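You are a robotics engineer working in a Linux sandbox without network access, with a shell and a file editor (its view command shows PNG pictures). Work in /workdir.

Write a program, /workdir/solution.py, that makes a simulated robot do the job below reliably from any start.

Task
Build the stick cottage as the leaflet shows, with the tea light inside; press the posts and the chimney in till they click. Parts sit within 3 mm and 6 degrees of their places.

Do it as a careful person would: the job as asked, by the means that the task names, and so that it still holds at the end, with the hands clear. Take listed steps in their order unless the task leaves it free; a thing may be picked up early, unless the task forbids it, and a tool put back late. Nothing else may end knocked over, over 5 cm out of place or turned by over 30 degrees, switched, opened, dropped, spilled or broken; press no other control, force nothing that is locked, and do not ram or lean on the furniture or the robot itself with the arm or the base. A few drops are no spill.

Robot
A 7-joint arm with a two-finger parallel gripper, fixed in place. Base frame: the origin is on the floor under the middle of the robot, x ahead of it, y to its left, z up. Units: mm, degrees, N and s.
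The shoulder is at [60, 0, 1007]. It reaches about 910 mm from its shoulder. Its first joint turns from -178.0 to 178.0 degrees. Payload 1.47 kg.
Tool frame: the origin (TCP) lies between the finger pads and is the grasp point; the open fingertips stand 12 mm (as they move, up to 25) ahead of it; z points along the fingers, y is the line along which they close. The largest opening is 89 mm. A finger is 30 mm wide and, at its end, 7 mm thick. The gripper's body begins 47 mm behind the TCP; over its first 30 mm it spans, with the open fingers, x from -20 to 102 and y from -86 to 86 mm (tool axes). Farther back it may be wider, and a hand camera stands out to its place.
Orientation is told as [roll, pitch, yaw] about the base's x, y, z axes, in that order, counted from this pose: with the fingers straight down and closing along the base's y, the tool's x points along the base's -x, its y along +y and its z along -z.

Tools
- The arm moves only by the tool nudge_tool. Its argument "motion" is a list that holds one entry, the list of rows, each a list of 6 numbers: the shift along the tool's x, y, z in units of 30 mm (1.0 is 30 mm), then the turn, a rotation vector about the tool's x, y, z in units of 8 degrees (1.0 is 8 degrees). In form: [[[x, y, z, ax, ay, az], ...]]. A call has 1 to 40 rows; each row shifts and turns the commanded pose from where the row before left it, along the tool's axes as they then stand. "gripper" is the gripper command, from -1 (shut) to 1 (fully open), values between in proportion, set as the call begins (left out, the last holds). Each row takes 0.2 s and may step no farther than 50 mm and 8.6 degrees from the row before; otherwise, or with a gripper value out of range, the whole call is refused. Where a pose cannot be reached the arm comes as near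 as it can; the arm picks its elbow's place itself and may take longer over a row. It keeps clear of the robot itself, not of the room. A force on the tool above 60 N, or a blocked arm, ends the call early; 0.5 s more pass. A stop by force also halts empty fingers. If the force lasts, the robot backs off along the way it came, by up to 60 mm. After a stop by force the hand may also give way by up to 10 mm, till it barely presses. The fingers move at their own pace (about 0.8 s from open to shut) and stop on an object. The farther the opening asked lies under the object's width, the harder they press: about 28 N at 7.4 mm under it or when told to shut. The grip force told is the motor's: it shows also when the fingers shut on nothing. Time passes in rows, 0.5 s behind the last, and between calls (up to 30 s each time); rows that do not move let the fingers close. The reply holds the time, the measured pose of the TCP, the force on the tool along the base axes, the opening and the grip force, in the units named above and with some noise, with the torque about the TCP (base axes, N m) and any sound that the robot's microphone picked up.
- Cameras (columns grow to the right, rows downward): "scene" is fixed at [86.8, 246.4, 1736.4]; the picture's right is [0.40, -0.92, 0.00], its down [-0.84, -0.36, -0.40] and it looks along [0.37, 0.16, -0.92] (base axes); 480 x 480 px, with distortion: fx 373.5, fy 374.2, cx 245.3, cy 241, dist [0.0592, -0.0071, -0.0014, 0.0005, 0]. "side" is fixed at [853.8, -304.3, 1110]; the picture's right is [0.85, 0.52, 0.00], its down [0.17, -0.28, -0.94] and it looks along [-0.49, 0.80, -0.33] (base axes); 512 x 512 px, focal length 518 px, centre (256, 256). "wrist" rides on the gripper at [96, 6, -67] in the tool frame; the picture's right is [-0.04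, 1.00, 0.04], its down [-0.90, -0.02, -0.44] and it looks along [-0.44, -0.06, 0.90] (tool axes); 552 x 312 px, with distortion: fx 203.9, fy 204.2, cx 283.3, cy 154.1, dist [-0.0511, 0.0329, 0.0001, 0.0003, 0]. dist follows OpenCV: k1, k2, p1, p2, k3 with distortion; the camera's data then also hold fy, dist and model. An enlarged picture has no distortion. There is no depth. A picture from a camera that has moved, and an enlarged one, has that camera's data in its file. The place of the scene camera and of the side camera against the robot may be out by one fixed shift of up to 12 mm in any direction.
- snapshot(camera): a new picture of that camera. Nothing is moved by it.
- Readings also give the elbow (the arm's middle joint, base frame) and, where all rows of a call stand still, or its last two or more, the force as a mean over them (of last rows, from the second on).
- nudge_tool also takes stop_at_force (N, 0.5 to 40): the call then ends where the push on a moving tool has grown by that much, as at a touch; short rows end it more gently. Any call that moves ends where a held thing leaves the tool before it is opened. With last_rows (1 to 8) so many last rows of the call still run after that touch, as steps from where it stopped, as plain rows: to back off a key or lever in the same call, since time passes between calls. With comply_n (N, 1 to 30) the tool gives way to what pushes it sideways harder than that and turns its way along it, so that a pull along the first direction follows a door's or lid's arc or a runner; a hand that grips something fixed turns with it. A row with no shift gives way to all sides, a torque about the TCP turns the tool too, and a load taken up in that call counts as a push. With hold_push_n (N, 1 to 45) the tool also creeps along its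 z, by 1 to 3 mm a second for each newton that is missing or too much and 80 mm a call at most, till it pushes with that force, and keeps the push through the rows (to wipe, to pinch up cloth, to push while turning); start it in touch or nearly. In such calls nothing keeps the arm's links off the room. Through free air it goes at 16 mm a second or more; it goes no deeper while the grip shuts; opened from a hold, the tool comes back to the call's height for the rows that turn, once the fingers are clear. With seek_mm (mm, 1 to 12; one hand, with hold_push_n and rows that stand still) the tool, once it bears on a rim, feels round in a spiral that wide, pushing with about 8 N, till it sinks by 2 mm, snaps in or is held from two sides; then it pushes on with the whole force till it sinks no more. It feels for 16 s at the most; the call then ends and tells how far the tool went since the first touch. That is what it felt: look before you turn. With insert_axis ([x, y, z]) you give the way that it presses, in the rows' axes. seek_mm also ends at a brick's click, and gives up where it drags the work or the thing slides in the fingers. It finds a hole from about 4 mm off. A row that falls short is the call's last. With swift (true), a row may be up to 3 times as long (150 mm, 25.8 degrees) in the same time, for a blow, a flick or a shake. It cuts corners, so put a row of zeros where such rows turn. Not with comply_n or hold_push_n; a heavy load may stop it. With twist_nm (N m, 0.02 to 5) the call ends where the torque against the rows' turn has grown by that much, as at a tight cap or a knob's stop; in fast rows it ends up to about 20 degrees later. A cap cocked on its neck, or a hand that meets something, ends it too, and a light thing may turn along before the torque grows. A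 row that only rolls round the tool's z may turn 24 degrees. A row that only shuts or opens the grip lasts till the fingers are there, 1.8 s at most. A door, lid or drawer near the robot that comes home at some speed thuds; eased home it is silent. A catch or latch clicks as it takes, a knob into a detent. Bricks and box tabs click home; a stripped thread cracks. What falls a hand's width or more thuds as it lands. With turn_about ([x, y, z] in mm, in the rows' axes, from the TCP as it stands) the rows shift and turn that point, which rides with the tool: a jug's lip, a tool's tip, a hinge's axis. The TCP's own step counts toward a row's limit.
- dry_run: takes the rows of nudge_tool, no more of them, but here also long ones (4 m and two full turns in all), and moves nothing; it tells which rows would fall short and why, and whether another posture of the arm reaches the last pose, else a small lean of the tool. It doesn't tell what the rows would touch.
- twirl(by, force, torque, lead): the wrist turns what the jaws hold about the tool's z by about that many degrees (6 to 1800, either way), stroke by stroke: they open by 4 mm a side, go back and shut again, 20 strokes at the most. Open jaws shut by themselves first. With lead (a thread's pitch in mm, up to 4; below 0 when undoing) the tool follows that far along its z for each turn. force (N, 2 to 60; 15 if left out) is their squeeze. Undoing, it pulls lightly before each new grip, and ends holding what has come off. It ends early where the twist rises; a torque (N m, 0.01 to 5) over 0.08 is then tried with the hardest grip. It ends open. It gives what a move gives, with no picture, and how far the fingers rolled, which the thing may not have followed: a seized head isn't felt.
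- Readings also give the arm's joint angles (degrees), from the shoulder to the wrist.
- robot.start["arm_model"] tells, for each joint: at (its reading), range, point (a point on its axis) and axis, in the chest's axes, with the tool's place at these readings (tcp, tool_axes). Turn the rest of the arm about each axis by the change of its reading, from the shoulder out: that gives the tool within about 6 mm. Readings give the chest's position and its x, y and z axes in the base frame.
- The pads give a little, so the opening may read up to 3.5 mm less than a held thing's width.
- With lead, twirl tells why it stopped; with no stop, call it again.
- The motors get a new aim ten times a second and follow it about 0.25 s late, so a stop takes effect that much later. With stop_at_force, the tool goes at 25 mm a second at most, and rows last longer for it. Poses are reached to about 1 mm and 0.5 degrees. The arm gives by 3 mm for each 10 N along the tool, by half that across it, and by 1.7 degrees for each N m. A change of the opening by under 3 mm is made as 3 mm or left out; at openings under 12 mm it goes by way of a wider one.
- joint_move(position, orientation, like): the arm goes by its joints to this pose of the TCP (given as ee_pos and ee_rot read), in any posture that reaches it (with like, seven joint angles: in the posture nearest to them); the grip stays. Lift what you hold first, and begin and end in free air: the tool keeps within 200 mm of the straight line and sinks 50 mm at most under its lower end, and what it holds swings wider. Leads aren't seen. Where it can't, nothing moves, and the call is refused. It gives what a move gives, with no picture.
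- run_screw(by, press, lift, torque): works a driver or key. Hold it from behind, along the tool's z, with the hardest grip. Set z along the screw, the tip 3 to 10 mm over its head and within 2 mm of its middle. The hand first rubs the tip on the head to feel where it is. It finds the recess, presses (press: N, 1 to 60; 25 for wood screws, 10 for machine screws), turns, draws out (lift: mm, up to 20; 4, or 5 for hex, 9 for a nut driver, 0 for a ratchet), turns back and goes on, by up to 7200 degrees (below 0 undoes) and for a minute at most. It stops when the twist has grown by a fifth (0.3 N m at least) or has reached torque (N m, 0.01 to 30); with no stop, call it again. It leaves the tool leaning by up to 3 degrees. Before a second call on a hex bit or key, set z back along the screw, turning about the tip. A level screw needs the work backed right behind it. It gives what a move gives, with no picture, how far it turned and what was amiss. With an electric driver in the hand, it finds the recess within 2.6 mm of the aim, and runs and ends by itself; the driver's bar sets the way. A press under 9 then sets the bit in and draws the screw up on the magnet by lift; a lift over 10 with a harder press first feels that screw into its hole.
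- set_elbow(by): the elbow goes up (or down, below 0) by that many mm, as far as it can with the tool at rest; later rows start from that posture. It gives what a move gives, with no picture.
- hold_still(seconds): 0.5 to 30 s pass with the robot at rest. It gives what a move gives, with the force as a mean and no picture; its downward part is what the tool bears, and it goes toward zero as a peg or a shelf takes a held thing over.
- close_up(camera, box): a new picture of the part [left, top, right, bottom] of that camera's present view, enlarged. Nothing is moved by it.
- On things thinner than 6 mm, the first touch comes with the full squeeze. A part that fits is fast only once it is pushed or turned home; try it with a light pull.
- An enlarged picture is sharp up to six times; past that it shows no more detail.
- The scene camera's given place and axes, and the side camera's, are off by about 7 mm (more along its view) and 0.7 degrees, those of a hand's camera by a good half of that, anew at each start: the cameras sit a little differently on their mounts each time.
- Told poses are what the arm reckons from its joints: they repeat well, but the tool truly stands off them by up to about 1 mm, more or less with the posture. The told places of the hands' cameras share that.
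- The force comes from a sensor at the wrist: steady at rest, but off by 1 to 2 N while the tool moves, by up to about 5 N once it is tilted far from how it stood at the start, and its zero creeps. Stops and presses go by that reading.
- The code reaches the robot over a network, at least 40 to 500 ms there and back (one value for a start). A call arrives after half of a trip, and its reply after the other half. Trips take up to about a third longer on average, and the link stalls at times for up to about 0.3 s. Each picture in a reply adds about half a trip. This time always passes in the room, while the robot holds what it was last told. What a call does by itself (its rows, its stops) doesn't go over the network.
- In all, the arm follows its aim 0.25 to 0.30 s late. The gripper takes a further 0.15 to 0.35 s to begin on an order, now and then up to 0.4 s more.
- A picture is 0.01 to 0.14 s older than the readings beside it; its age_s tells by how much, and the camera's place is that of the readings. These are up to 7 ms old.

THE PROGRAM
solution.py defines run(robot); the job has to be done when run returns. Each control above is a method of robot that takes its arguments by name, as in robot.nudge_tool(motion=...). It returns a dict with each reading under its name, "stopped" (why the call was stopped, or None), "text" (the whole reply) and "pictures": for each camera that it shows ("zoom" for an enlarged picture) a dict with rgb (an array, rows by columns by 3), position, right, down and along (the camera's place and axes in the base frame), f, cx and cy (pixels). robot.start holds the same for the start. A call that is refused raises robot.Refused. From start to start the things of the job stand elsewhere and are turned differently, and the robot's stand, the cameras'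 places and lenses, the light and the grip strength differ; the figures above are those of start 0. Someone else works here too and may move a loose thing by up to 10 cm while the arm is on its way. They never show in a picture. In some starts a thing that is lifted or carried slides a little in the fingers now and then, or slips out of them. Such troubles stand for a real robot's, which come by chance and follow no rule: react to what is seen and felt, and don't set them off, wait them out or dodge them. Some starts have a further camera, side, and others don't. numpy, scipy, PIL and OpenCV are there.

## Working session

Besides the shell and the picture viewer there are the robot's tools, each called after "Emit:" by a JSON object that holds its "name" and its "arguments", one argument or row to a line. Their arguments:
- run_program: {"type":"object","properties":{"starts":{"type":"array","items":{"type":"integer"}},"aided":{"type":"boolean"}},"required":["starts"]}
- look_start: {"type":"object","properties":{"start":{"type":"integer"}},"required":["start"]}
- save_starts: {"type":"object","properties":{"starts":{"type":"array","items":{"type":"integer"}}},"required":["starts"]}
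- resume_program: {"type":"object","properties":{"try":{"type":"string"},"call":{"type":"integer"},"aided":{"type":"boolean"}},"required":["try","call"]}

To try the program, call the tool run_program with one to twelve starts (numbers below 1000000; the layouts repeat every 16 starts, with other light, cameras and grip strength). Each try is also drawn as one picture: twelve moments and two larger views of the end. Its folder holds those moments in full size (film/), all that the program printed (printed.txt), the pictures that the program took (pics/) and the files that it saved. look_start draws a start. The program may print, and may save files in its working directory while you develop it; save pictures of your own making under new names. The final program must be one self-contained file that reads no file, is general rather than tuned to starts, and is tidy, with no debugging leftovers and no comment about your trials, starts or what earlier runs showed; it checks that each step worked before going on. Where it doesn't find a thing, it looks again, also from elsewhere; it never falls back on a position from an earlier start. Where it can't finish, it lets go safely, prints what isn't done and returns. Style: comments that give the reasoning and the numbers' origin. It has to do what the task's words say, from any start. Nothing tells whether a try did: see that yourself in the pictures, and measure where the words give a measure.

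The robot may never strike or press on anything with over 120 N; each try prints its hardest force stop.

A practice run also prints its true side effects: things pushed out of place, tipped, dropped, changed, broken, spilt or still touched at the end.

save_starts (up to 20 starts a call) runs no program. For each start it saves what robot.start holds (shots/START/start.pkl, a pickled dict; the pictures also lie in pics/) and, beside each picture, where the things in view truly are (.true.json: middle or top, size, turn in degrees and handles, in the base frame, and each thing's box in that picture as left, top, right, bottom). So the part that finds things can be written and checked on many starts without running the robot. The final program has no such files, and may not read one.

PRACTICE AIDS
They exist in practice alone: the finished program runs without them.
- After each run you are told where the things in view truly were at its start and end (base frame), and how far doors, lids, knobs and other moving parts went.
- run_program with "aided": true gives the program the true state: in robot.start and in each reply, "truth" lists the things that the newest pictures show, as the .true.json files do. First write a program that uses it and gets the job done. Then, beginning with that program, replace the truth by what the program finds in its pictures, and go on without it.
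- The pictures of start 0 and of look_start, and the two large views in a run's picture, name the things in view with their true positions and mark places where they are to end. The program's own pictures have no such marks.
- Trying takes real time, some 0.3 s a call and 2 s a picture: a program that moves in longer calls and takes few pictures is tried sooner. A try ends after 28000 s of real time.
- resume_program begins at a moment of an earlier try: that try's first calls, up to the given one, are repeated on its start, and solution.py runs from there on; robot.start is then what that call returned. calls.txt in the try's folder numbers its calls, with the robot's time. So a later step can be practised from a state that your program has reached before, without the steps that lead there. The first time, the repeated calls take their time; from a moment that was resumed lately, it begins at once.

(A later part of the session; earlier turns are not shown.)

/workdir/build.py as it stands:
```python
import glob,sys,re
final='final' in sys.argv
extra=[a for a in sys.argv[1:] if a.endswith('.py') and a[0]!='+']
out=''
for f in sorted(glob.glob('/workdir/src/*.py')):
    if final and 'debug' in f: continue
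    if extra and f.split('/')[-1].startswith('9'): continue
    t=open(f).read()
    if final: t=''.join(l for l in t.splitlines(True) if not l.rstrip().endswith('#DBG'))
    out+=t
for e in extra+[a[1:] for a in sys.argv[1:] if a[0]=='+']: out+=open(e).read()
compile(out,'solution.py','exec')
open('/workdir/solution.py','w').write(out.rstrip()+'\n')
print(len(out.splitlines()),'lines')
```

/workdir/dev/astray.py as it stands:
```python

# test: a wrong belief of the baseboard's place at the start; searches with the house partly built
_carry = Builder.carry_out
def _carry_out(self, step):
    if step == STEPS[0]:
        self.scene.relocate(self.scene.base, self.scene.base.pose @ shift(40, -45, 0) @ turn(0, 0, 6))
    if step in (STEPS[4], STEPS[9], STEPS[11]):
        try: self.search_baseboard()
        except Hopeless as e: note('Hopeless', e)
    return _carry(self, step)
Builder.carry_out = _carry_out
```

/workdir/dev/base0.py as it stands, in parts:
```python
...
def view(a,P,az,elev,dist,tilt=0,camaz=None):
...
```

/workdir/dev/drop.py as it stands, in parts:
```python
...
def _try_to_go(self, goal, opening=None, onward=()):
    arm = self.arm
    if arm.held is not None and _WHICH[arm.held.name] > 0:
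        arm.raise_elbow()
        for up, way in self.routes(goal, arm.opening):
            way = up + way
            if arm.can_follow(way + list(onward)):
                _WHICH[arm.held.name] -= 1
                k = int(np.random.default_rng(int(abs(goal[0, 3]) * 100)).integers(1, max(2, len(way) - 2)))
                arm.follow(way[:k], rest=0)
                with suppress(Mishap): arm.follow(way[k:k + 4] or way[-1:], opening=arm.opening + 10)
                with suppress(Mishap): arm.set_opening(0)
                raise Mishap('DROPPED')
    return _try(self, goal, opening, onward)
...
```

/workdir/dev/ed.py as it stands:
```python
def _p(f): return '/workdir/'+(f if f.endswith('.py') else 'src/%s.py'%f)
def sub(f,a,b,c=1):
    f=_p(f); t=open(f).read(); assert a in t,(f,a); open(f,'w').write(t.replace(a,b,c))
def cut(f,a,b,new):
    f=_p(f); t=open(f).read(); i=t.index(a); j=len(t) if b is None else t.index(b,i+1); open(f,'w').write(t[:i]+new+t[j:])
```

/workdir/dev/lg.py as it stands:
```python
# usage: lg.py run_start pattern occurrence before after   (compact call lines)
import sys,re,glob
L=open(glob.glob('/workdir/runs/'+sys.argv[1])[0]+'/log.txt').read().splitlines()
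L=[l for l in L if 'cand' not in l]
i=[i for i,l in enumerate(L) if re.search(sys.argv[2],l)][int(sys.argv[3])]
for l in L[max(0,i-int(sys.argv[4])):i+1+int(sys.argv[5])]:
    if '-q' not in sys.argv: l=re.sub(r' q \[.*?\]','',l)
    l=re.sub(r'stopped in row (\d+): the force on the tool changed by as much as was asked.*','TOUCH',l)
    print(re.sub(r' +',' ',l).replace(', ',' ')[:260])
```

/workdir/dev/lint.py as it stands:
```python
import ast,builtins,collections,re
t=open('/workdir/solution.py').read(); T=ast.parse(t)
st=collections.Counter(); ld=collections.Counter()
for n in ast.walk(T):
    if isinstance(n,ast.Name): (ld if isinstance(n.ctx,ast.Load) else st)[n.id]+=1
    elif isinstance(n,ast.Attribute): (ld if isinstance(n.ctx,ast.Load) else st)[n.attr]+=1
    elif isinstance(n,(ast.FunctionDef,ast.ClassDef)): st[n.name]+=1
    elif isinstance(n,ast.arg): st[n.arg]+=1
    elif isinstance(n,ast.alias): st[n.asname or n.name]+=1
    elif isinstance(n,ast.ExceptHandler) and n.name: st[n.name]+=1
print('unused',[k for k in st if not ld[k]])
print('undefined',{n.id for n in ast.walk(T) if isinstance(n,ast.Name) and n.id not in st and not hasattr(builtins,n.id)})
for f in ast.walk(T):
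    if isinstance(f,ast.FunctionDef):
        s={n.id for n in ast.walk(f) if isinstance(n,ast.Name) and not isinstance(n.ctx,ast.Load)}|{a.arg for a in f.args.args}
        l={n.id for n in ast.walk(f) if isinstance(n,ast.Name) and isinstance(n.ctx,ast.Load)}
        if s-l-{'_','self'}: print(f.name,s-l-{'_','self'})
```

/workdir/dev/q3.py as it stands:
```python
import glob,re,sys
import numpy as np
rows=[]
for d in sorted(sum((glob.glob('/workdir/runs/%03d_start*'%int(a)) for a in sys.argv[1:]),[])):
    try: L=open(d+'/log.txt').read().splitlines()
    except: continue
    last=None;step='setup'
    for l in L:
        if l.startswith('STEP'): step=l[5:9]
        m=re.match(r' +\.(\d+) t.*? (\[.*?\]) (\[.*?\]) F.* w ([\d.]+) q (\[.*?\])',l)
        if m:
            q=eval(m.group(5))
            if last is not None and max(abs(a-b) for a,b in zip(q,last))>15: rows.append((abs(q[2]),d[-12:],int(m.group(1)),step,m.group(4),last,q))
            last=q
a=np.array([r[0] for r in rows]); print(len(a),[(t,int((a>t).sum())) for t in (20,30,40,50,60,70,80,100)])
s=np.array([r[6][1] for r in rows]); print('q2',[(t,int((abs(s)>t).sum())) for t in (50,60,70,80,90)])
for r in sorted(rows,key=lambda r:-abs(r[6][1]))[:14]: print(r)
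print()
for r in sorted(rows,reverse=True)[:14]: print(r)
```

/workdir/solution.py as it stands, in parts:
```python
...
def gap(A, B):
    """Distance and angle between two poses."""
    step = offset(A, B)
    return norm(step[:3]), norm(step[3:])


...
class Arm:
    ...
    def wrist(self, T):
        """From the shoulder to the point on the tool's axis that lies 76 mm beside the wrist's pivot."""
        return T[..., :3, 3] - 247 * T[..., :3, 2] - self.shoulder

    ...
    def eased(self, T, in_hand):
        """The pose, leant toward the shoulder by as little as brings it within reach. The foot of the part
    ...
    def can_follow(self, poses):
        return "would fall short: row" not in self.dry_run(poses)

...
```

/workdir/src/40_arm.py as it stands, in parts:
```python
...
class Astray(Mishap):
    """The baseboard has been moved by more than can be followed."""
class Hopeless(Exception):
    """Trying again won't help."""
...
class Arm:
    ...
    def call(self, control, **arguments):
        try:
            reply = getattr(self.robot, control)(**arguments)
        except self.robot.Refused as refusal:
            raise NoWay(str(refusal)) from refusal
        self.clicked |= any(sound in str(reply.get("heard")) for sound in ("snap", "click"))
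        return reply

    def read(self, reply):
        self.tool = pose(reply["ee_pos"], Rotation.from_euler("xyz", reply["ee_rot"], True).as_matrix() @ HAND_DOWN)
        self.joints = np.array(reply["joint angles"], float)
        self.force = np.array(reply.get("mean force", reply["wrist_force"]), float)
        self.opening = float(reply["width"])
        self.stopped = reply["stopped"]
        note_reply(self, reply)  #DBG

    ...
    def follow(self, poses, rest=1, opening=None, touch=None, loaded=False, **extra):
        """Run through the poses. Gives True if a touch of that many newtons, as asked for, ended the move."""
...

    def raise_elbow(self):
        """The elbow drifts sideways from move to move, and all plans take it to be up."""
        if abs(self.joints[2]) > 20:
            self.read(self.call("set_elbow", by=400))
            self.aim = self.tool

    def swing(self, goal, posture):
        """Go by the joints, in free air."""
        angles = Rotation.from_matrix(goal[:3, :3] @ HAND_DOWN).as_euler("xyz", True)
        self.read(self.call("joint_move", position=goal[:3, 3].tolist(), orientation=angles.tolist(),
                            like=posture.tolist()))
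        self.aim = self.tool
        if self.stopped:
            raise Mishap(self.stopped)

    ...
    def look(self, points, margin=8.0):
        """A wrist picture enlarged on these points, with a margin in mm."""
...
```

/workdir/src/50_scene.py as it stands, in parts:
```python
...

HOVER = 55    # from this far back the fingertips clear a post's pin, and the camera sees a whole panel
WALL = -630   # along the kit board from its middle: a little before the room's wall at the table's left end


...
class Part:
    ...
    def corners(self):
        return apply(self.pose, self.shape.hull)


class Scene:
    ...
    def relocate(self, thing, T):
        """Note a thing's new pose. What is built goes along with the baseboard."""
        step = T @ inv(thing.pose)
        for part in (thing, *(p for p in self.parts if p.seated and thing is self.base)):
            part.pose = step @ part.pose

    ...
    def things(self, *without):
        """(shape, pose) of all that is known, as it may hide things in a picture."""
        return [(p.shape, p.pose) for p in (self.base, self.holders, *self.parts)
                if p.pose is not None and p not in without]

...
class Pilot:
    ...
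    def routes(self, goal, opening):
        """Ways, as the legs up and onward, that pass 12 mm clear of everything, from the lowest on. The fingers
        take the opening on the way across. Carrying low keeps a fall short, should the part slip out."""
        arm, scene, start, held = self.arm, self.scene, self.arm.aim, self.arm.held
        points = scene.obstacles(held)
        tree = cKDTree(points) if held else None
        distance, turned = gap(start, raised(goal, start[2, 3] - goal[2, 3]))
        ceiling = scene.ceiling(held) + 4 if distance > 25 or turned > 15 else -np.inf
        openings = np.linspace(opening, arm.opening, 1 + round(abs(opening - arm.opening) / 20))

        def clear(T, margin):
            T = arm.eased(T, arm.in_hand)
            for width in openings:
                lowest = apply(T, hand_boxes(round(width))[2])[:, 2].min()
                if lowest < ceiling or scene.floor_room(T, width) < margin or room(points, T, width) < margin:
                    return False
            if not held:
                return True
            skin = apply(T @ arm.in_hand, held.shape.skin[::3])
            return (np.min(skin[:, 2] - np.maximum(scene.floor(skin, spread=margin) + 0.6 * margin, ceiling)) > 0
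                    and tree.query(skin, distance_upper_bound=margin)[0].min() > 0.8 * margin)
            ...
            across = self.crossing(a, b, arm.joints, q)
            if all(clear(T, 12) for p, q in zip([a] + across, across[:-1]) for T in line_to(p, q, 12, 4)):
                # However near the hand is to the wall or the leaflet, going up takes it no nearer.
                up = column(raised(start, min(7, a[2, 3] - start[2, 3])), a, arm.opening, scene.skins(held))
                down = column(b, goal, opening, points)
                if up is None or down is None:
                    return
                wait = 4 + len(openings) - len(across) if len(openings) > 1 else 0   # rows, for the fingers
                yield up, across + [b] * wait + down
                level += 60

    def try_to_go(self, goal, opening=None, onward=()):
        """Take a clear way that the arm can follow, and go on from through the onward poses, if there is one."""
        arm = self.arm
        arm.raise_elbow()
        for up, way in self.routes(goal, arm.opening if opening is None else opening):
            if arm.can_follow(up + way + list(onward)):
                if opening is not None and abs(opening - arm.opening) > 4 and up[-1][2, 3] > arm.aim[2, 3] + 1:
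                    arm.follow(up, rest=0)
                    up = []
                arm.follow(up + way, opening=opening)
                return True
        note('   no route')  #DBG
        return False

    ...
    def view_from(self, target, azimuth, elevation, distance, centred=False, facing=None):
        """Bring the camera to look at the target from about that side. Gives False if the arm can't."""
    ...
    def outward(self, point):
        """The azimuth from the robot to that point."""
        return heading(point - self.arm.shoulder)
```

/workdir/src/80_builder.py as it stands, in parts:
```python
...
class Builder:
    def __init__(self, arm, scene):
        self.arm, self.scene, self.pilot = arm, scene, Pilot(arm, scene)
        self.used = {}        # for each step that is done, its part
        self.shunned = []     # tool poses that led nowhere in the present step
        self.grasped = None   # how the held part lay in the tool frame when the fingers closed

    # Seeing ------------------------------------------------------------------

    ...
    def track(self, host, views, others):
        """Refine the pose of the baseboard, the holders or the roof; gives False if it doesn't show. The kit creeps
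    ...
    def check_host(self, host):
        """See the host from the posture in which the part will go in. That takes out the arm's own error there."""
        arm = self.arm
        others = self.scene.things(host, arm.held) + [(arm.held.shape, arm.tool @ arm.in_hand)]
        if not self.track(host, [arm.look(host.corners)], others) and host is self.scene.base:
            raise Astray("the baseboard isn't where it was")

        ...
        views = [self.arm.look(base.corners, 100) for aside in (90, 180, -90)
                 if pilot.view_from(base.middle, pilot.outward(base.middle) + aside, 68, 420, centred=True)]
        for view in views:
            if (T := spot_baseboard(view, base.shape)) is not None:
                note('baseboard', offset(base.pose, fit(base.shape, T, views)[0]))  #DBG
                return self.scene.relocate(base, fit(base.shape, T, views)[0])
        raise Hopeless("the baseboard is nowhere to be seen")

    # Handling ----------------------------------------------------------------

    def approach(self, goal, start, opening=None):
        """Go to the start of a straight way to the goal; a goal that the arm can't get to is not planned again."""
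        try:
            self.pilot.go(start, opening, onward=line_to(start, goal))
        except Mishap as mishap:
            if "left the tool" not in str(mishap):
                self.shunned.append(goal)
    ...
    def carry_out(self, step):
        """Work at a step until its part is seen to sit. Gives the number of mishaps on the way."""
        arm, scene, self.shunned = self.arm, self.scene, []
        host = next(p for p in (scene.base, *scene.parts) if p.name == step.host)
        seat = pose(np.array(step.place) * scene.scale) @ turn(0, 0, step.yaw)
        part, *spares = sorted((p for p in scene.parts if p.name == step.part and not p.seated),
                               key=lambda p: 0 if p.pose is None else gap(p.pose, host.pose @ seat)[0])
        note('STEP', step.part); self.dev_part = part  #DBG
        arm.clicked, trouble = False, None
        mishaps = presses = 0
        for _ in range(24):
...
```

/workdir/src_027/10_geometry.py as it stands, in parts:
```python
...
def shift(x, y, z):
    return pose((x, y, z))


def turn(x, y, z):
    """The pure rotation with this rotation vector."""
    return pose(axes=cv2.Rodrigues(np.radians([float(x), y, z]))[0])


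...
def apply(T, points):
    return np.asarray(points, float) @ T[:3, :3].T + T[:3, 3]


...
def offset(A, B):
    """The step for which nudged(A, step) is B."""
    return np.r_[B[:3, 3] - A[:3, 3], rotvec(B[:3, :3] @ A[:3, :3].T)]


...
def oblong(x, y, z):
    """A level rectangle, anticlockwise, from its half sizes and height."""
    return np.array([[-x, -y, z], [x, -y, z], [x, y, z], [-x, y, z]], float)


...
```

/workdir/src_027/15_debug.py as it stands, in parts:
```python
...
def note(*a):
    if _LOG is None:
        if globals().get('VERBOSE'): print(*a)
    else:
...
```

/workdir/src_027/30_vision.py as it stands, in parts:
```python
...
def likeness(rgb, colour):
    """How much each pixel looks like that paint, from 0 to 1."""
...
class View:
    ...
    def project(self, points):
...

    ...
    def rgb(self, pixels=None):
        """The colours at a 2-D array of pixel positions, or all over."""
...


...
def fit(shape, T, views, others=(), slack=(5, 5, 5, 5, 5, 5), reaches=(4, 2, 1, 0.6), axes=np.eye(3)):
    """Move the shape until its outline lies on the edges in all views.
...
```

```bash
cd /workdir && python3 - <<'E'
import sys; sys.path.insert(0,'dev')
from ed import *
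cut('40_arm','    def raise_elbow(self):','    def swing','''    def raise_elbow(self, beyond=20):
        """The elbow drifts sideways as the hand turns, and all plans take it to be up."""
        if abs(self.joints[2]) > beyond:
            self.read(self.call("set_elbow", by=400))
            self.aim = self.tool

    def travel(self, poses, opening):
        """Follow a long way in stages: over a half turn the forearm would sink as low as the cottage's roof."""
        for stage in np.array_split(poses, len(poses) // 18 + 1):
            self.follow(list(stage), opening=opening)
            self.raise_elbow(35)

''')
sub('50_scene','arm.follow(up + way, opening=opening)','arm.travel(up + way, opening)')
cut('80_builder','        if not self.track(host, [arm.look(host.corners)], others) and host','    # Handling','''        seen = self.track(host, [arm.look(host.corners)], others)
        if not seen and host is self.scene.base and not self.base_searched:
            raise Astray("the baseboard isn't where it was")

    def search_baseboard(self):
        """Find the baseboard anew after it has been moved: first by where its border shows green from all sides."""
        scene, base, pilot = self.scene, self.scene.base, self.pilot
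        views = [self.arm.look(base.corners, 100) for aside in (90, 180, -90)
                 if pilot.view_from(base.middle, pilot.outward(base.middle) + aside, 68, 420, centred=True)]
        border = np.linspace(corners := oblong(90, 105, 0), np.roll(corners, 1, axis=0), 10).reshape(-1, 3)
        guesses = [base.pose @ shift(x, y, 0) @ turn(0, 0, yaw) for yaw in range(-30, 31, 4)
                   for x, y in itertools.product(range(-120, 121, 8), repeat=2)]
        points = np.array([apply(T, border * scene.scale) for T in guesses])
        green = sum(likeness(view.rgb(view.project(points)), "green").mean(1) for view in views)
        scene.relocate(base, guesses[np.argmax(green)])
        T, share = fit(base.shape, base.pose, views, scene.things(base), (5, 5, 2, 1, 1, 4), (9, 6, 4, 2, 1))
        note('baseboard', offset(scene.kit @ shift(0, 20 * scene.scale, 16 * scene.scale), T), share)  #DBG
        if share < 0.4:
            raise Hopeless("the baseboard is nowhere to be seen")
        scene.relocate(base, T)
        self.base_searched = True

''')
sub('80_builder','''        self.grasped = None   # how the held part lay in the tool frame when the fingers closed
''','''        self.grasped = None   # how the held part lay in the tool frame when the fingers closed
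        self.base_searched = False   # whether the baseboard has been found anew in the present step
''')
sub('80_builder','arm, scene, self.shunned = self.arm, self.scene, []','arm, scene, self.shunned, self.base_searched = self.arm, self.scene, [], False')
E
python3 build.py +dev/astray.py && python3 dev/lint.py
```

```text
2353 lines
unused ['run', '__init__', '__getattr__', '__str__', '_', 'dev_part']
undefined set()
__init__ {'_LOG'}
```

Emit:
{"name": "run_program", "arguments": {
  "starts": [418,425,428,429],
  "aided": true
}}

```text
start 418: the program ran to its end; ended at 1171 s after 764 calls; force stops 0; side effects: none; picture: runs/031_start418/film.png
truly, at the start (base frame, mm): plain wall panel middle [170.0, 608.0, 780.0], turned -36.0 degrees; window panel middle [56.0, 692.0, 780.0], turned -36.0 degrees; window panel middle [109.0, 525.0, 780.0], turned -36.0 degrees; door panel middle [-5.0, 608.0, 780.0], turned -36.0 degrees; battery tea light middle [313.0, 158.0, 752.0], turned -173.0 degrees; stick roof middle [600.0, 316.0, 776.0], turned 169.0 degrees; picket fence middle [480.0, 122.0, 765.0], turned 131.0 degrees; picket fence middle [535.0, 191.0, 765.0], turned 160.0 degrees; grooved post middle [75.0, 415.0, 794.0], turned -36.0 degrees; grooved post middle [7.0, 455.0, 792.0], turned 140.0 degrees; grooved post middle [-19.0, 484.0, 794.0], turned 144.0 degrees; grooved post middle [-67.0, 518.0, 794.0], turned -36.0 degrees; chimney middle [406.0, 91.0, 750.0], turned -129.0 degrees; cottage kit board middle [261.0, 413.0, 748.0], turned -36.0 degrees; garden baseboard middle [272.0, 428.0, 750.0], turned -36.0 degrees
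truly, at the end (base frame, mm): plain wall panel middle [322.0, 495.0, 795.0], turned -36.0 degrees; window panel middle [243.0, 483.0, 795.0], turned -126.0 degrees; window panel middle [335.0, 416.0, 795.0], turned -126.0 degrees; door panel middle [255.0, 404.0, 795.0], turned -36.0 degrees; battery tea light middle [289.0, 450.0, 769.0], turned -156.0 degrees; stick roof middle [289.0, 450.0, 871.0], turned 144.0 degrees; picket fence middle [182.0, 388.0, 769.0], turned -36.0 degrees; picket fence middle [262.0, 329.0, 769.0], turned -36.0 degrees; grooved post middle [277.0, 529.0, 797.0], turned 144.0 degrees; grooved post middle [368.0, 462.0, 797.0], turned 54.0 degrees; grooved post middle [210.0, 437.0, 797.0], turned 144.0 degrees; grooved post middle [301.0, 370.0, 797.0], turned -126.0 degrees; chimney middle [289.0, 450.0, 912.0], turned -144.0 degrees; cottage kit board middle [261.0, 413.0, 748.0], turned -36.0 degrees; garden baseboard middle [273.0, 428.0, 750.0], turned -36.0 degrees
The cottage is built.

start 425: the program ran to its end; ended at 953 s after 756 calls; force stops 0; side effects: none; picture: runs/031_start425/film.png
truly, at the start (base frame, mm): plain wall panel middle [404.0, 646.0, 770.0], turned -46.0 degrees; window panel middle [307.0, 748.0, 770.0], turned -46.0 degrees; window panel middle [330.0, 575.0, 770.0], turned -46.0 degrees; door panel middle [218.0, 680.0, 770.0], turned -117.0 degrees; battery tea light middle [561.0, 119.0, 750.0], turned -50.0 degrees; stick roof middle [619.0, 282.0, 766.0], turned 70.0 degrees; picket fence middle [640.0, 109.0, 755.0], turned 137.0 degrees; picket fence middle [702.0, 198.0, 755.0], turned 134.0 degrees; grooved post middle [252.0, 478.0, 782.0], turned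 118.0 degrees; grooved post middle [266.0, 508.0, 782.0], turned 33.0 degrees; grooved post middle [169.0, 565.0, 782.0], turned 143.0 degrees; grooved post middle [157.0, 600.0, 784.0], turned 134.0 degrees; chimney middle [318.0, 307.0, 733.0], turned 66.0 degrees
truly, at the end (base frame, mm): plain wall panel middle [533.0, 510.0, 785.0], turned -46.0 degrees; window panel middle [453.0, 512.0, 785.0], turned -136.0 degrees; window panel middle [531.0, 430.0, 785.0], turned -136.0 degrees; door panel middle [452.0, 432.0, 785.0], turned 134.0 degrees; battery tea light middle [492.0, 472.0, 759.0], turned -46.0 degrees; stick roof middle [492.0, 470.0, 860.0], turned 134.0 degrees; picket fence middle [444.0, 358.0, 759.0], turned 133.0 degrees; picket fence middle [377.0, 429.0, 759.0], turned 134.0 degrees; grooved post middle [572.0, 469.0, 787.0], turned 134.0 degrees; grooved post middle [494.0, 551.0, 787.0], turned 43.0 degrees; grooved post middle [413.0, 473.0, 787.0], turned 133.0 degrees; grooved post middle [490.0, 392.0, 787.0], turned 133.0 degrees; chimney middle [492.0, 470.0, 901.0], turned 59.0 degrees; cottage kit board middle [459.0, 440.0, 738.0], turned -46.0 degrees; garden baseboard middle [473.0, 453.0, 741.0], turned -46.0 degrees
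The cottage is built.

start 428: the program ran to its end; ended at 1045 s after 817 calls; force stops 0; side effects: none; picture: runs/031_start428/film.png
truly, at the start (base frame, mm): plain wall panel middle [203.0, 613.0, 780.0], turned -41.0 degrees; window panel middle [96.0, 706.0, 780.0], turned -41.0 degrees; window panel middle [135.0, 535.0, 780.0], turned -41.0 degrees; door panel middle [28.0, 627.0, 780.0], turned -41.0 degrees; battery tea light middle [416.0, 156.0, 761.0], turned -58.0 degrees; stick roof middle [501.0, 322.0, 777.0], turned 132.0 degrees; picket fence middle [484.0, 123.0, 765.0], turned 139.0 degrees; picket fence middle [546.0, 177.0, 765.0], turned 134.0 degrees; grooved post middle [110.0, 410.0, 792.0], turned -38.0 degrees; grooved post middle [23.0, 458.0, 792.0], turned -41.0 degrees; grooved post middle [5.0, 504.0, 794.0], turned 139.0 degrees; grooved post middle [-40.0, 542.0, 794.0], turned 139.0 degrees; chimney middle [222.0, 290.0, 751.0], turned 177.0 degrees; garden baseboard middle [291.0, 426.0, 751.0], turned -41.0 degrees; cottage kit board middle [279.0, 412.0, 748.0], turned -41.0 degrees; leaflet middle [481.0, 649.0, 865.0], turned -38.0 degrees
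truly, at the end (base frame, mm): plain wall panel middle [345.0, 489.0, 795.0], turned -41.0 degrees; window panel middle [265.0, 484.0, 795.0], turned -131.0 degrees; window panel middle [351.0, 410.0, 795.0], turned -131.0 degrees; door panel middle [271.0, 404.0, 795.0], turned -41.0 degrees; battery tea light middle [309.0, 447.0, 769.0], turned -46.0 degrees; stick roof middle [308.0, 446.0, 871.0], turned 139.0 degrees; picket fence middle [198.0, 393.0, 769.0], turned 139.0 degrees; picket fence middle [272.0, 329.0, 769.0], turned -41.0 degrees; grooved post middle [302.0, 526.0, 797.0], turned -41.0 degrees; grooved post middle [388.0, 453.0, 797.0], turned -41.0 degrees; grooved post middle [229.0, 441.0, 797.0], turned -41.0 degrees; grooved post middle [314.0, 367.0, 797.0], turned 139.0 degrees; chimney middle [308.0, 446.0, 912.0], turned 149.0 degrees; cottage kit board middle [279.0, 412.0, 748.0], turned -41.0 degrees; garden baseboard middle [291.0, 427.0, 751.0], turned -41.0 degrees
The cottage is built.

start 429: the program ran to its end; ended at 934 s after 634 calls; force stops 0; side effects: none; picture: runs/031_start429/film.png
truly, at the start (base frame, mm): plain wall panel middle [450.0, 407.0, 776.0], turned -57.0 degrees; window panel middle [369.0, 531.0, 776.0], turned -57.0 degrees; window panel middle [359.0, 347.0, 776.0], turned -57.0 degrees; door panel middle [277.0, 488.0, 776.0], turned 8.0 degrees; battery tea light middle [465.0, -75.0, 755.0], turned -97.0 degrees; stick roof middle [631.0, 47.0, 772.0], turned -52.0 degrees; picket fence middle [591.0, -169.0, 760.0], turned 123.0 degrees; picket fence middle [653.0, -110.0, 760.0], turned 116.0 degrees; grooved post middle [288.0, 229.0, 788.0], turned -68.0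 degrees; grooved post middle [270.0, 286.0, 788.0], turned 107.0 degrees; grooved post middle [218.0, 354.0, 790.0], turned -57.0 degrees; grooved post middle [185.0, 406.0, 790.0], turned 123.0 degrees; chimney middle [486.0, -124.0, 745.0], turned -127.0 degrees; garden baseboard middle [484.0, 193.0, 744.0], turned -57.0 degrees; cottage kit board middle [468.0, 182.0, 742.0], turned -57.0 degrees; leaflet middle [725.0, 374.0, 866.0], turned -49.0 degrees
truly, at the end (base frame, mm): plain wall panel middle [557.0, 241.0, 791.0], turned -57.0 degrees; window panel middle [475.0, 258.0, 791.0], turned -147.0 degrees; window panel middle [540.0, 159.0, 791.0], turned -147.0 degrees; door panel middle [458.0, 176.0, 791.0], turned -57.0 degrees; battery tea light middle [508.0, 209.0, 764.0], turned -91.0 degrees; stick roof middle [508.0, 208.0, 871.0], turned -57.0 degrees; picket fence middle [436.0, 100.0, 764.0], turned 123.0 degrees; picket fence middle [380.0, 186.0, 764.0], turned 123.0 degrees; grooved post middle [524.0, 291.0, 793.0], turned 33.0 degrees; grooved post middle [590.0, 191.0, 793.0], turned 34.0 degrees; grooved post middle [425.0, 225.0, 793.0], turned -57.0 degrees; grooved post middle [490.0, 126.0, 793.0], turned 124.0 degrees; chimney middle [508.0, 208.0, 914.0], turned 115.0 degrees; garden baseboard middle [484.0, 193.0, 744.0], turned -57.0 degrees; cottage kit board middle [468.0, 182.0, 742.0], turned -57.0 degrees; leaflet middle [725.0, 374.0, 866.0], turned -49.0 degrees
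The cottage is built.
```

```bash
cd /workdir && export OMP_NUM_THREADS=1 OPENBLAS_NUM_THREADS=1 && python3 dev/sm.py 31; grep -h -E '^(baseboard|Hopeless)|leant' runs/031_start*/log.txt | cut -c1-90 | head -50; python3 dev/fa.py 31; python3 dev/q3.py 31 | head -8
```

```text
418(L2) t1168 snaps 5 BUILT creep 0.7 n13 worst 1.5 light tilt 0| post@152:the baseboard isn't where it was; post@191:SLID; wind@398:SLIP; s0.76; wind@438:SLID; wind@446:rim; wind@453:the window panel doesn't show as it should from the side; s0.74; chim:detour; fenc@672:rim; fenc@681:rim; fenc@692:rim; fenc@703:rim; fenc@714:rim; fenc@725:rim; fenc@726:SLID; fenc@735:rim; fenc@736:SLID
425(L9) t951 snaps 5 BUILT creep 0.7 n13 worst 1.4 light tilt 0| post@143:SLID; post@145:the baseboard isn't where it was; post@155:the post isn't where it was; s0.86; post@197:the baseboard isn't where it was; chim@548:SLID; fenc@629:rim; fenc@640:rim; fenc@651:rim; fenc@663:rim; fenc@673:rim; fenc@683:rim; fenc@694:rim; fenc@705:rim; fenc@706:the fence doesn't go in
428(L12) t1042 snaps 5 BUILT creep 1.6 n13 worst 1.3 light tilt 0| post@152:SLID; post@154:the baseboard isn't where it was; post@165:the post isn't where it was; s0.89; post:detour; post@214:SLIP; s0.84; post@264:the baseboard isn't where it was; post@306:SLID; post@375:SLIP; post@402:the fingers didn't close on the post; s0.77; wind@581:SLID; fenc@755:rim; fenc@756:SLID; fenc@792:rim
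429(L13) t931 snaps 5 BUILT creep 0.7 n13 worst 1.8 light tilt 0| post@149:the baseboard isn't where it was; fenc@581:SLID; fenc@589:rim; fenc@590:SLID; fenc@598:rim; fenc@599:SLID; fenc@609:rim
baseboard [ 0.27  0.3  -0.05  0.13 -0.03 -0.03] 0.93
baseboard [ 0.66  0.07  0.01 -0.02 -0.19 -0.09] 0.93
baseboard [ 0.86  0.74 -0.24 -0.12 -0.08 -0.1 ] 0.93
baseboard [ 0.9   0.62 -0.71 -0.41  0.15 -0.17] 0.94
baseboard [ 0.16  0.22  0.47 -0.44  0.55  0.02] 0.90
baseboard [ 0.82  0.14  0.17 -0.31 -0.12  0.01] 0.92
baseboard [ 0.32  0.84 -0.6  -0.    0.24 -0.06] 0.90
baseboard [ 0.44  0.79 -1.43 -0.65  0.68 -0.13] 0.95
baseboard [-0.08 -0.47  0.47 -0.05  0.32  0.05] 0.95
baseboard [ 0.1   0.29  0.17 -0.04  0.06  0.07] 0.92
baseboard [ 0.13  0.22 -0.39 -0.29  0.06  0.02] 0.94
baseboard [ 0.14  0.19 -0.23 -0.39  0.13  0.04] 0.94
baseboard [ 0.18 -0.22 -0.52  0.22  0.17 -0.01] 0.96
baseboard [ 0.73  0.25 -0.35 -0.17  0.16  0.21] 0.90
baseboard [-0.05  0.88 -0.99 -0.22  0.56  0.23] 0.93
baseboard [ 0.5   0.64 -1.74 -0.46  1.06  0.16] 0.92
(72, 72, 247, 226, 176, '031_start418', 582, [30, 90, 83, 85, -34, 72, -85])
510 [(20, 171), (30, 73), (40, 28), (50, 15), (60, 7), (70, 3), (80, 2), (100, 1)]
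q2 [(50, 19), (60, 6), (70, 2), (80, 1), (90, 0)]
(83, '031_start418', 582, 'chim', '35.80', [74, 75, 61, 35, -33, 113, -25], [30, 90, 83, 85, -34, 72, -85])
(61, '031_start418', 580, 'chim', '35.80', [99, 69, 33, 36, -51, 117, 44], [74, 75, 61, 35, -33, 113, -25])
(33, '031_start418', 579, 'chim', '35.80', [105, 52, 23, 80, -71, 100, 139], [99, 69, 33, 36, -51, 117, 44])
(17, '031_start428', 23, 'setup', '88.80', [22, 0, 6, 126, 25, 59, -38], [41, -68, 17, 168, 28, 47, -21])
(24, '031_start425', 438, 'wind', '20.40', [55, 25, 0, 99, -17, 53, -30], [56, 67, 24, 39, 4, 60, -71])
(27, '031_start425', 375, 'plai', '20.40', [47, 47, 9, 64, 0, 66, 10], [47, 64, 27, 39, -10, 74, -72])
```

```bash
cd /workdir && python3 dev/lg.py 031_start418 ' \.579 ' 0 6 10 -q | cut -c1-200;  python3 dev/lg.py 031_start425 ' \.629 ' 0 18 22 | cut -c1-200
```

```text
 shown 1.00
 shown 0.99
PLAN chimney True 34.30 slant 55.20 29.98 askew 0.00 short 0 w 17.95
 dry: would fall short: row 1 (row 1: the arm is stretched; short by 56.0 mm and 154.0 degrees; another posture of the arm reaches the last pose)
 .576 t878/878 [-46.0 568.7 824.4] [0.1 65.2 -170.7] F [ 0. -0.6 0.2] w 25.00 q [105 54 23 79 -72 99 140] {'out of reach approached as far as the arm can': 'row 1'}
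 .578 t879/879 [-45.7 568.1 840.2] [0.4 65.2 -170.4] F [-0.3 -0.5 0.2] w 25.00 q [105 52 23 80 -71 100 139] 
 .579 t883/881 [-35.4 569.7 841.8] [41.1 -10.9 -112.2] F [-0.1 -0.4 0.3] w 35.80 q [99 69 33 36 -51 117 44] 
 .580 t886/883 [-22.2 572.2 840.9] [-35.1 -11.3 -42.1] F [-0.2 -0.4 0.4] w 35.80 q [74 75 61 35 -33 113 -25] 
 .581 t888/884 [-22.2 572.1 840.9] [-35.1 -11.4 -42.2] F [-0.1 -0.4 0.2] w 35.80 q [74 75 61 35 -33 113 -25] {'out of reach approached as far as the arm can': 'row 1'}
 .582 t892/887 [-12.3 575.2 825.5] [0.4 55.1 10.0] F [-0.3 -0.4 0.4] w 35.80 q [30 90 83 85 -34 72 -85] 
 .583 t895/888 [-11.1 575.9 826.3] [0.5 55.1 10.0] F [-0.3 -0.6 0.3] w 35.80 q [71 46 10 84 44 77 -131] {'out of reach approached as far as the arm can': 'row 1'}
 pic 184
confirm [-0.4 -0.34 -0.13 -0.02 0.09 -0.01]
 shown 1.00
 .585 t896/889 [-12.4 575.0 808.2] [-0.3 55.5 9.4] F [-0.6 -0.6 0.7] w 35.80 q [71 48 10 83 44 76 -131] 
 .586 t899/891 [-11.8 574.4 769.0] [-0.3 55.5 9.4] F [-0.3 -1.1 2.5] w 35.50 q [71 53 11 82 44 74 -134] 
 pic 185
 evidence 0.42
hold [ 0. 0.1 0. 0.21 -0. 0. ]
 shown 0.84
 .620 t786/850 [459.3 343.3 800.1] [1.5 -29.9 133.0] F [-0.5 0.5 0.3] w 3.60 
 pic 183
 dragged [-2.26 0.57 0.01 0.02 -0.02 1.09] 0.75
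 dragged [ 4.69 -4.9 0.01 0. -0. -0.01] 0.19
 dragged [-12.54 13. -0.01 0. -0. 0.08] 0.15
 dragged [ 8.84 11.49 -0.24 0.01 -0.01 1.1 ] 0.65
 dragged [-10.9 -8.06 0.28 0.02 -0.02 1.1 ] 0.56
host [-2.26 0.57 0.01 0.02 -0.02 1.09] 0.75
 .622 t787/852 [458.4 343.3 795.5] [1.5 -29.9 133.5] F [-0.6 0.5 0.1] w 3.60 
 .623 t789/853 [459.3 344.7 794.2] [1.5 -29.9 134.0] F [-0.5 0.4 0.2] w 3.60 
 .624 t790/855 [458.1 343.1 795.5] [0.7 -30.0 134.4] F [-0.6 0.5 0.1] w 3.60 
 .625 t791/857 [458.7 343.2 791.8] [0.7 -30.0 134.4] F [-0.7 0.4 0.6] w 3.60 TOUCH
 .626 t792/860 [459.1 343.6 791.3] [1.1 -30.4 134.3] F [-1.2 -0. 4.3] w 3.60 
 .627 t794/863 [458.8 343.7 791.4] [0.7 -29.9 134.5] F [-1. 1. 5.4] w 3.60 
 .628 t795/865 [458.8 343.6 791.4] [0.7 -30.0 134.5] F [-1.2 0.4 7.1] w 3.60 
 .629 t796/867 [458.8 343.8 791.4] [1.0 -29.8 134.3] F [-1.2 0.2 2.8] w 3.60 
lowered [ 0.15 0.13 10.67]
 .630 t798/869 [458.7 343.6 814.1] [1.3 -30.0 134.1] F [-0.9 0.3 0. ] w 3.60 
 pic 184
 evidence 0.43
hold [ 0.5 0.13 0. 0.19 -0. 0.54]
 shown 0.81
 .632 t799/872 [458.8 343.3 799.2] [0.6 -30.1 134.5] F [-0.7 0.3 0.1] w 3.60 
 pic 185
host [ 0.07 -0.65 0. 0. 0. 0.02] 0.75
 .634 t800/873 [458.8 343.6 795.9] [1.0 -29.7 134.8] F [-0.7 0.4 0.1] w 3.60 
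 .635 t802/875 [457.7 343.3 794.9] [1.0 -29.7 134.8] F [-0.6 0.4 0.1] w 3.60 
 .636 t803/876 [458.8 342.9 795.6] [1.1 -30.4 134.8] F [-0.7 0.4 0.1] w 3.60 
 .637 t804/878 [459.7 343.6 791.4] [1.1 -30.4 134.3] F [-0.9 0.5 0.7] w 3.60 TOUCH
 .638 t805/881 [459.6 343.3 791.4] [0.9 -30.5 134.3] F [-0.2 0.1 3.4] w 3.60 
 .639 t806/883 [459.9 343.7 791.3] [1.1 -30.5 134.3] F [-0.8 -0.2 6.9] w 4.00 
 .640 t808/886 [458.9 343.5 791.7] [1.3 -30.1 134.1] F [-0.2 0.7 1.5] w 3.60 
lowered [ 0.13 0.19 10.83]
 .641 t809/888 [458.9 343.1 813.8] [1.3 -30.1 134.1] F [-0.8 0.5 0.2] w 3.60 
 pic 186
 evidence 0.43
hold [ 0.5 0.14 0. -0.13 -0. -0.05]
 shown 0.82
```

```bash
cd /workdir && python3 - <<'E'
import sys; sys.path.insert(0,'dev')
from ed import *
cut('40_arm','    def travel(self','    def swing','')
sub('50_scene','''        """Ways, as the legs up and onward, that pass 12 mm clear of everything, from the lowest on. The fingers
        take the opening on the way across. Carrying low keeps a fall short, should the part slip out."""''',
'''        """Ways, as the legs up, across and down, that pass 12 mm clear of everything, from the lowest on. The fingers
        take the opening on the way across. Carrying low keeps a fall short, should the part slip out."""''')
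sub('50_scene','''        openings = np.linspace(opening, arm.opening, 1 + round(abs(opening - arm.opening) / 20))

        def clear(T, margin):
            T = arm.eased(T, arm.in_hand)
''','''        # In a wide turn the elbow may swing down to the wrist's height, and the forearm is some 65 mm in radius.
        wrist_level = max(p.corners[:, 2].max() for p in (scene.base, *scene.parts) if p.seated) + 95
        openings = np.linspace(opening, arm.opening, 1 + round(abs(opening - arm.opening) / 20))

        def clear(T, margin):
            T = arm.eased(T, arm.in_hand)
            if turned > WIDE_TURN and (arm.shoulder + arm.wrist(T))[2] < wrist_level:
                return False
''')
sub('50_scene','yield up, across + [b] * wait + down','yield up, across + [b] * wait, down')
cut('50_scene','        for up, way in self.routes','        note(\'   no route','''        wide = gap(arm.aim, goal)[1] > WIDE_TURN
        for up, across, down in self.routes(goal, arm.opening if opening is None else opening):
            if arm.can_follow(up + across + down + list(onward)):
                if opening is not None and abs(opening - arm.opening) > 4 and up[-1][2, 3] > arm.aim[2, 3] + 1:
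                    arm.follow(up, rest=0)
                    up = []
                if wide and len(down) > 1:
                    arm.follow(up + across, opening=opening)
                    arm.raise_elbow(35)
                    up = across = []
                arm.follow(up + across + down, opening=opening)
                arm.raise_elbow(35)
                return True
''')
sub('50_scene','''WALL = -630 ''','''WIDE_TURN = 80   # degrees of the hand; the elbow drifts by up to half as much
WALL = -630 ''')
cut('80_builder','        T, share = fit(base.shape, base.pose, views, scene.things(base), (5','        note(\'baseboard','''        level, tilted = (fit(base.shape, base.pose, views, scene.things(base), slack, (9, 6, 4, 2, 1))
                         for slack in ((5, 5, 0.05, 0.02, 0.02, 4), (5, 5, 3, 2, 2, 4)))
        T, share = tilted if tilted[1] > level[1] + 0.15 else level   # it may have ridden up on its stops
''')
t=open('src/50_scene.py').read()
t=t.replace('''HOVER = 55    # from this far back the fingertips clear a post's pin, and the camera sees a whole panel
WIDE_TURN = 80   # degrees of the hand; the elbow drifts by up to half as much
WALL = -630   # along''','''HOVER = 55       # from this far back the fingertips clear a post's pin, and the camera sees a whole panel
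WIDE_TURN = 80   # degrees of the hand; the elbow drifts by up to half as much
WALL = -630      # along''')
open('src/50_scene.py','w').write(t)
sub('dev/drop.py','''for up, way in self.routes(goal, arm.opening):
            way = up + way''','''for legs in self.routes(goal, arm.opening):
            way = sum(legs, [])''')
E
python3 build.py && python3 dev/lint.py && awk 'length>120' solution.py | grep -v '#DBG' | head -3 | cut -c1-60
```

```text
2349 lines
unused ['run', '__init__', '__getattr__', '__str__', '_', 'dev_part']
undefined set()
__init__ {'_LOG'}
_USUAL = {'stopped','text','time_s','ee_pos','ee_rot','wrist
    note('      .%d t%.0f/%.0f' % (getattr(arm.robot,'n',0),
        p['rgb'] = cv2.imencode('.jpg', np.ascontiguousarray
```

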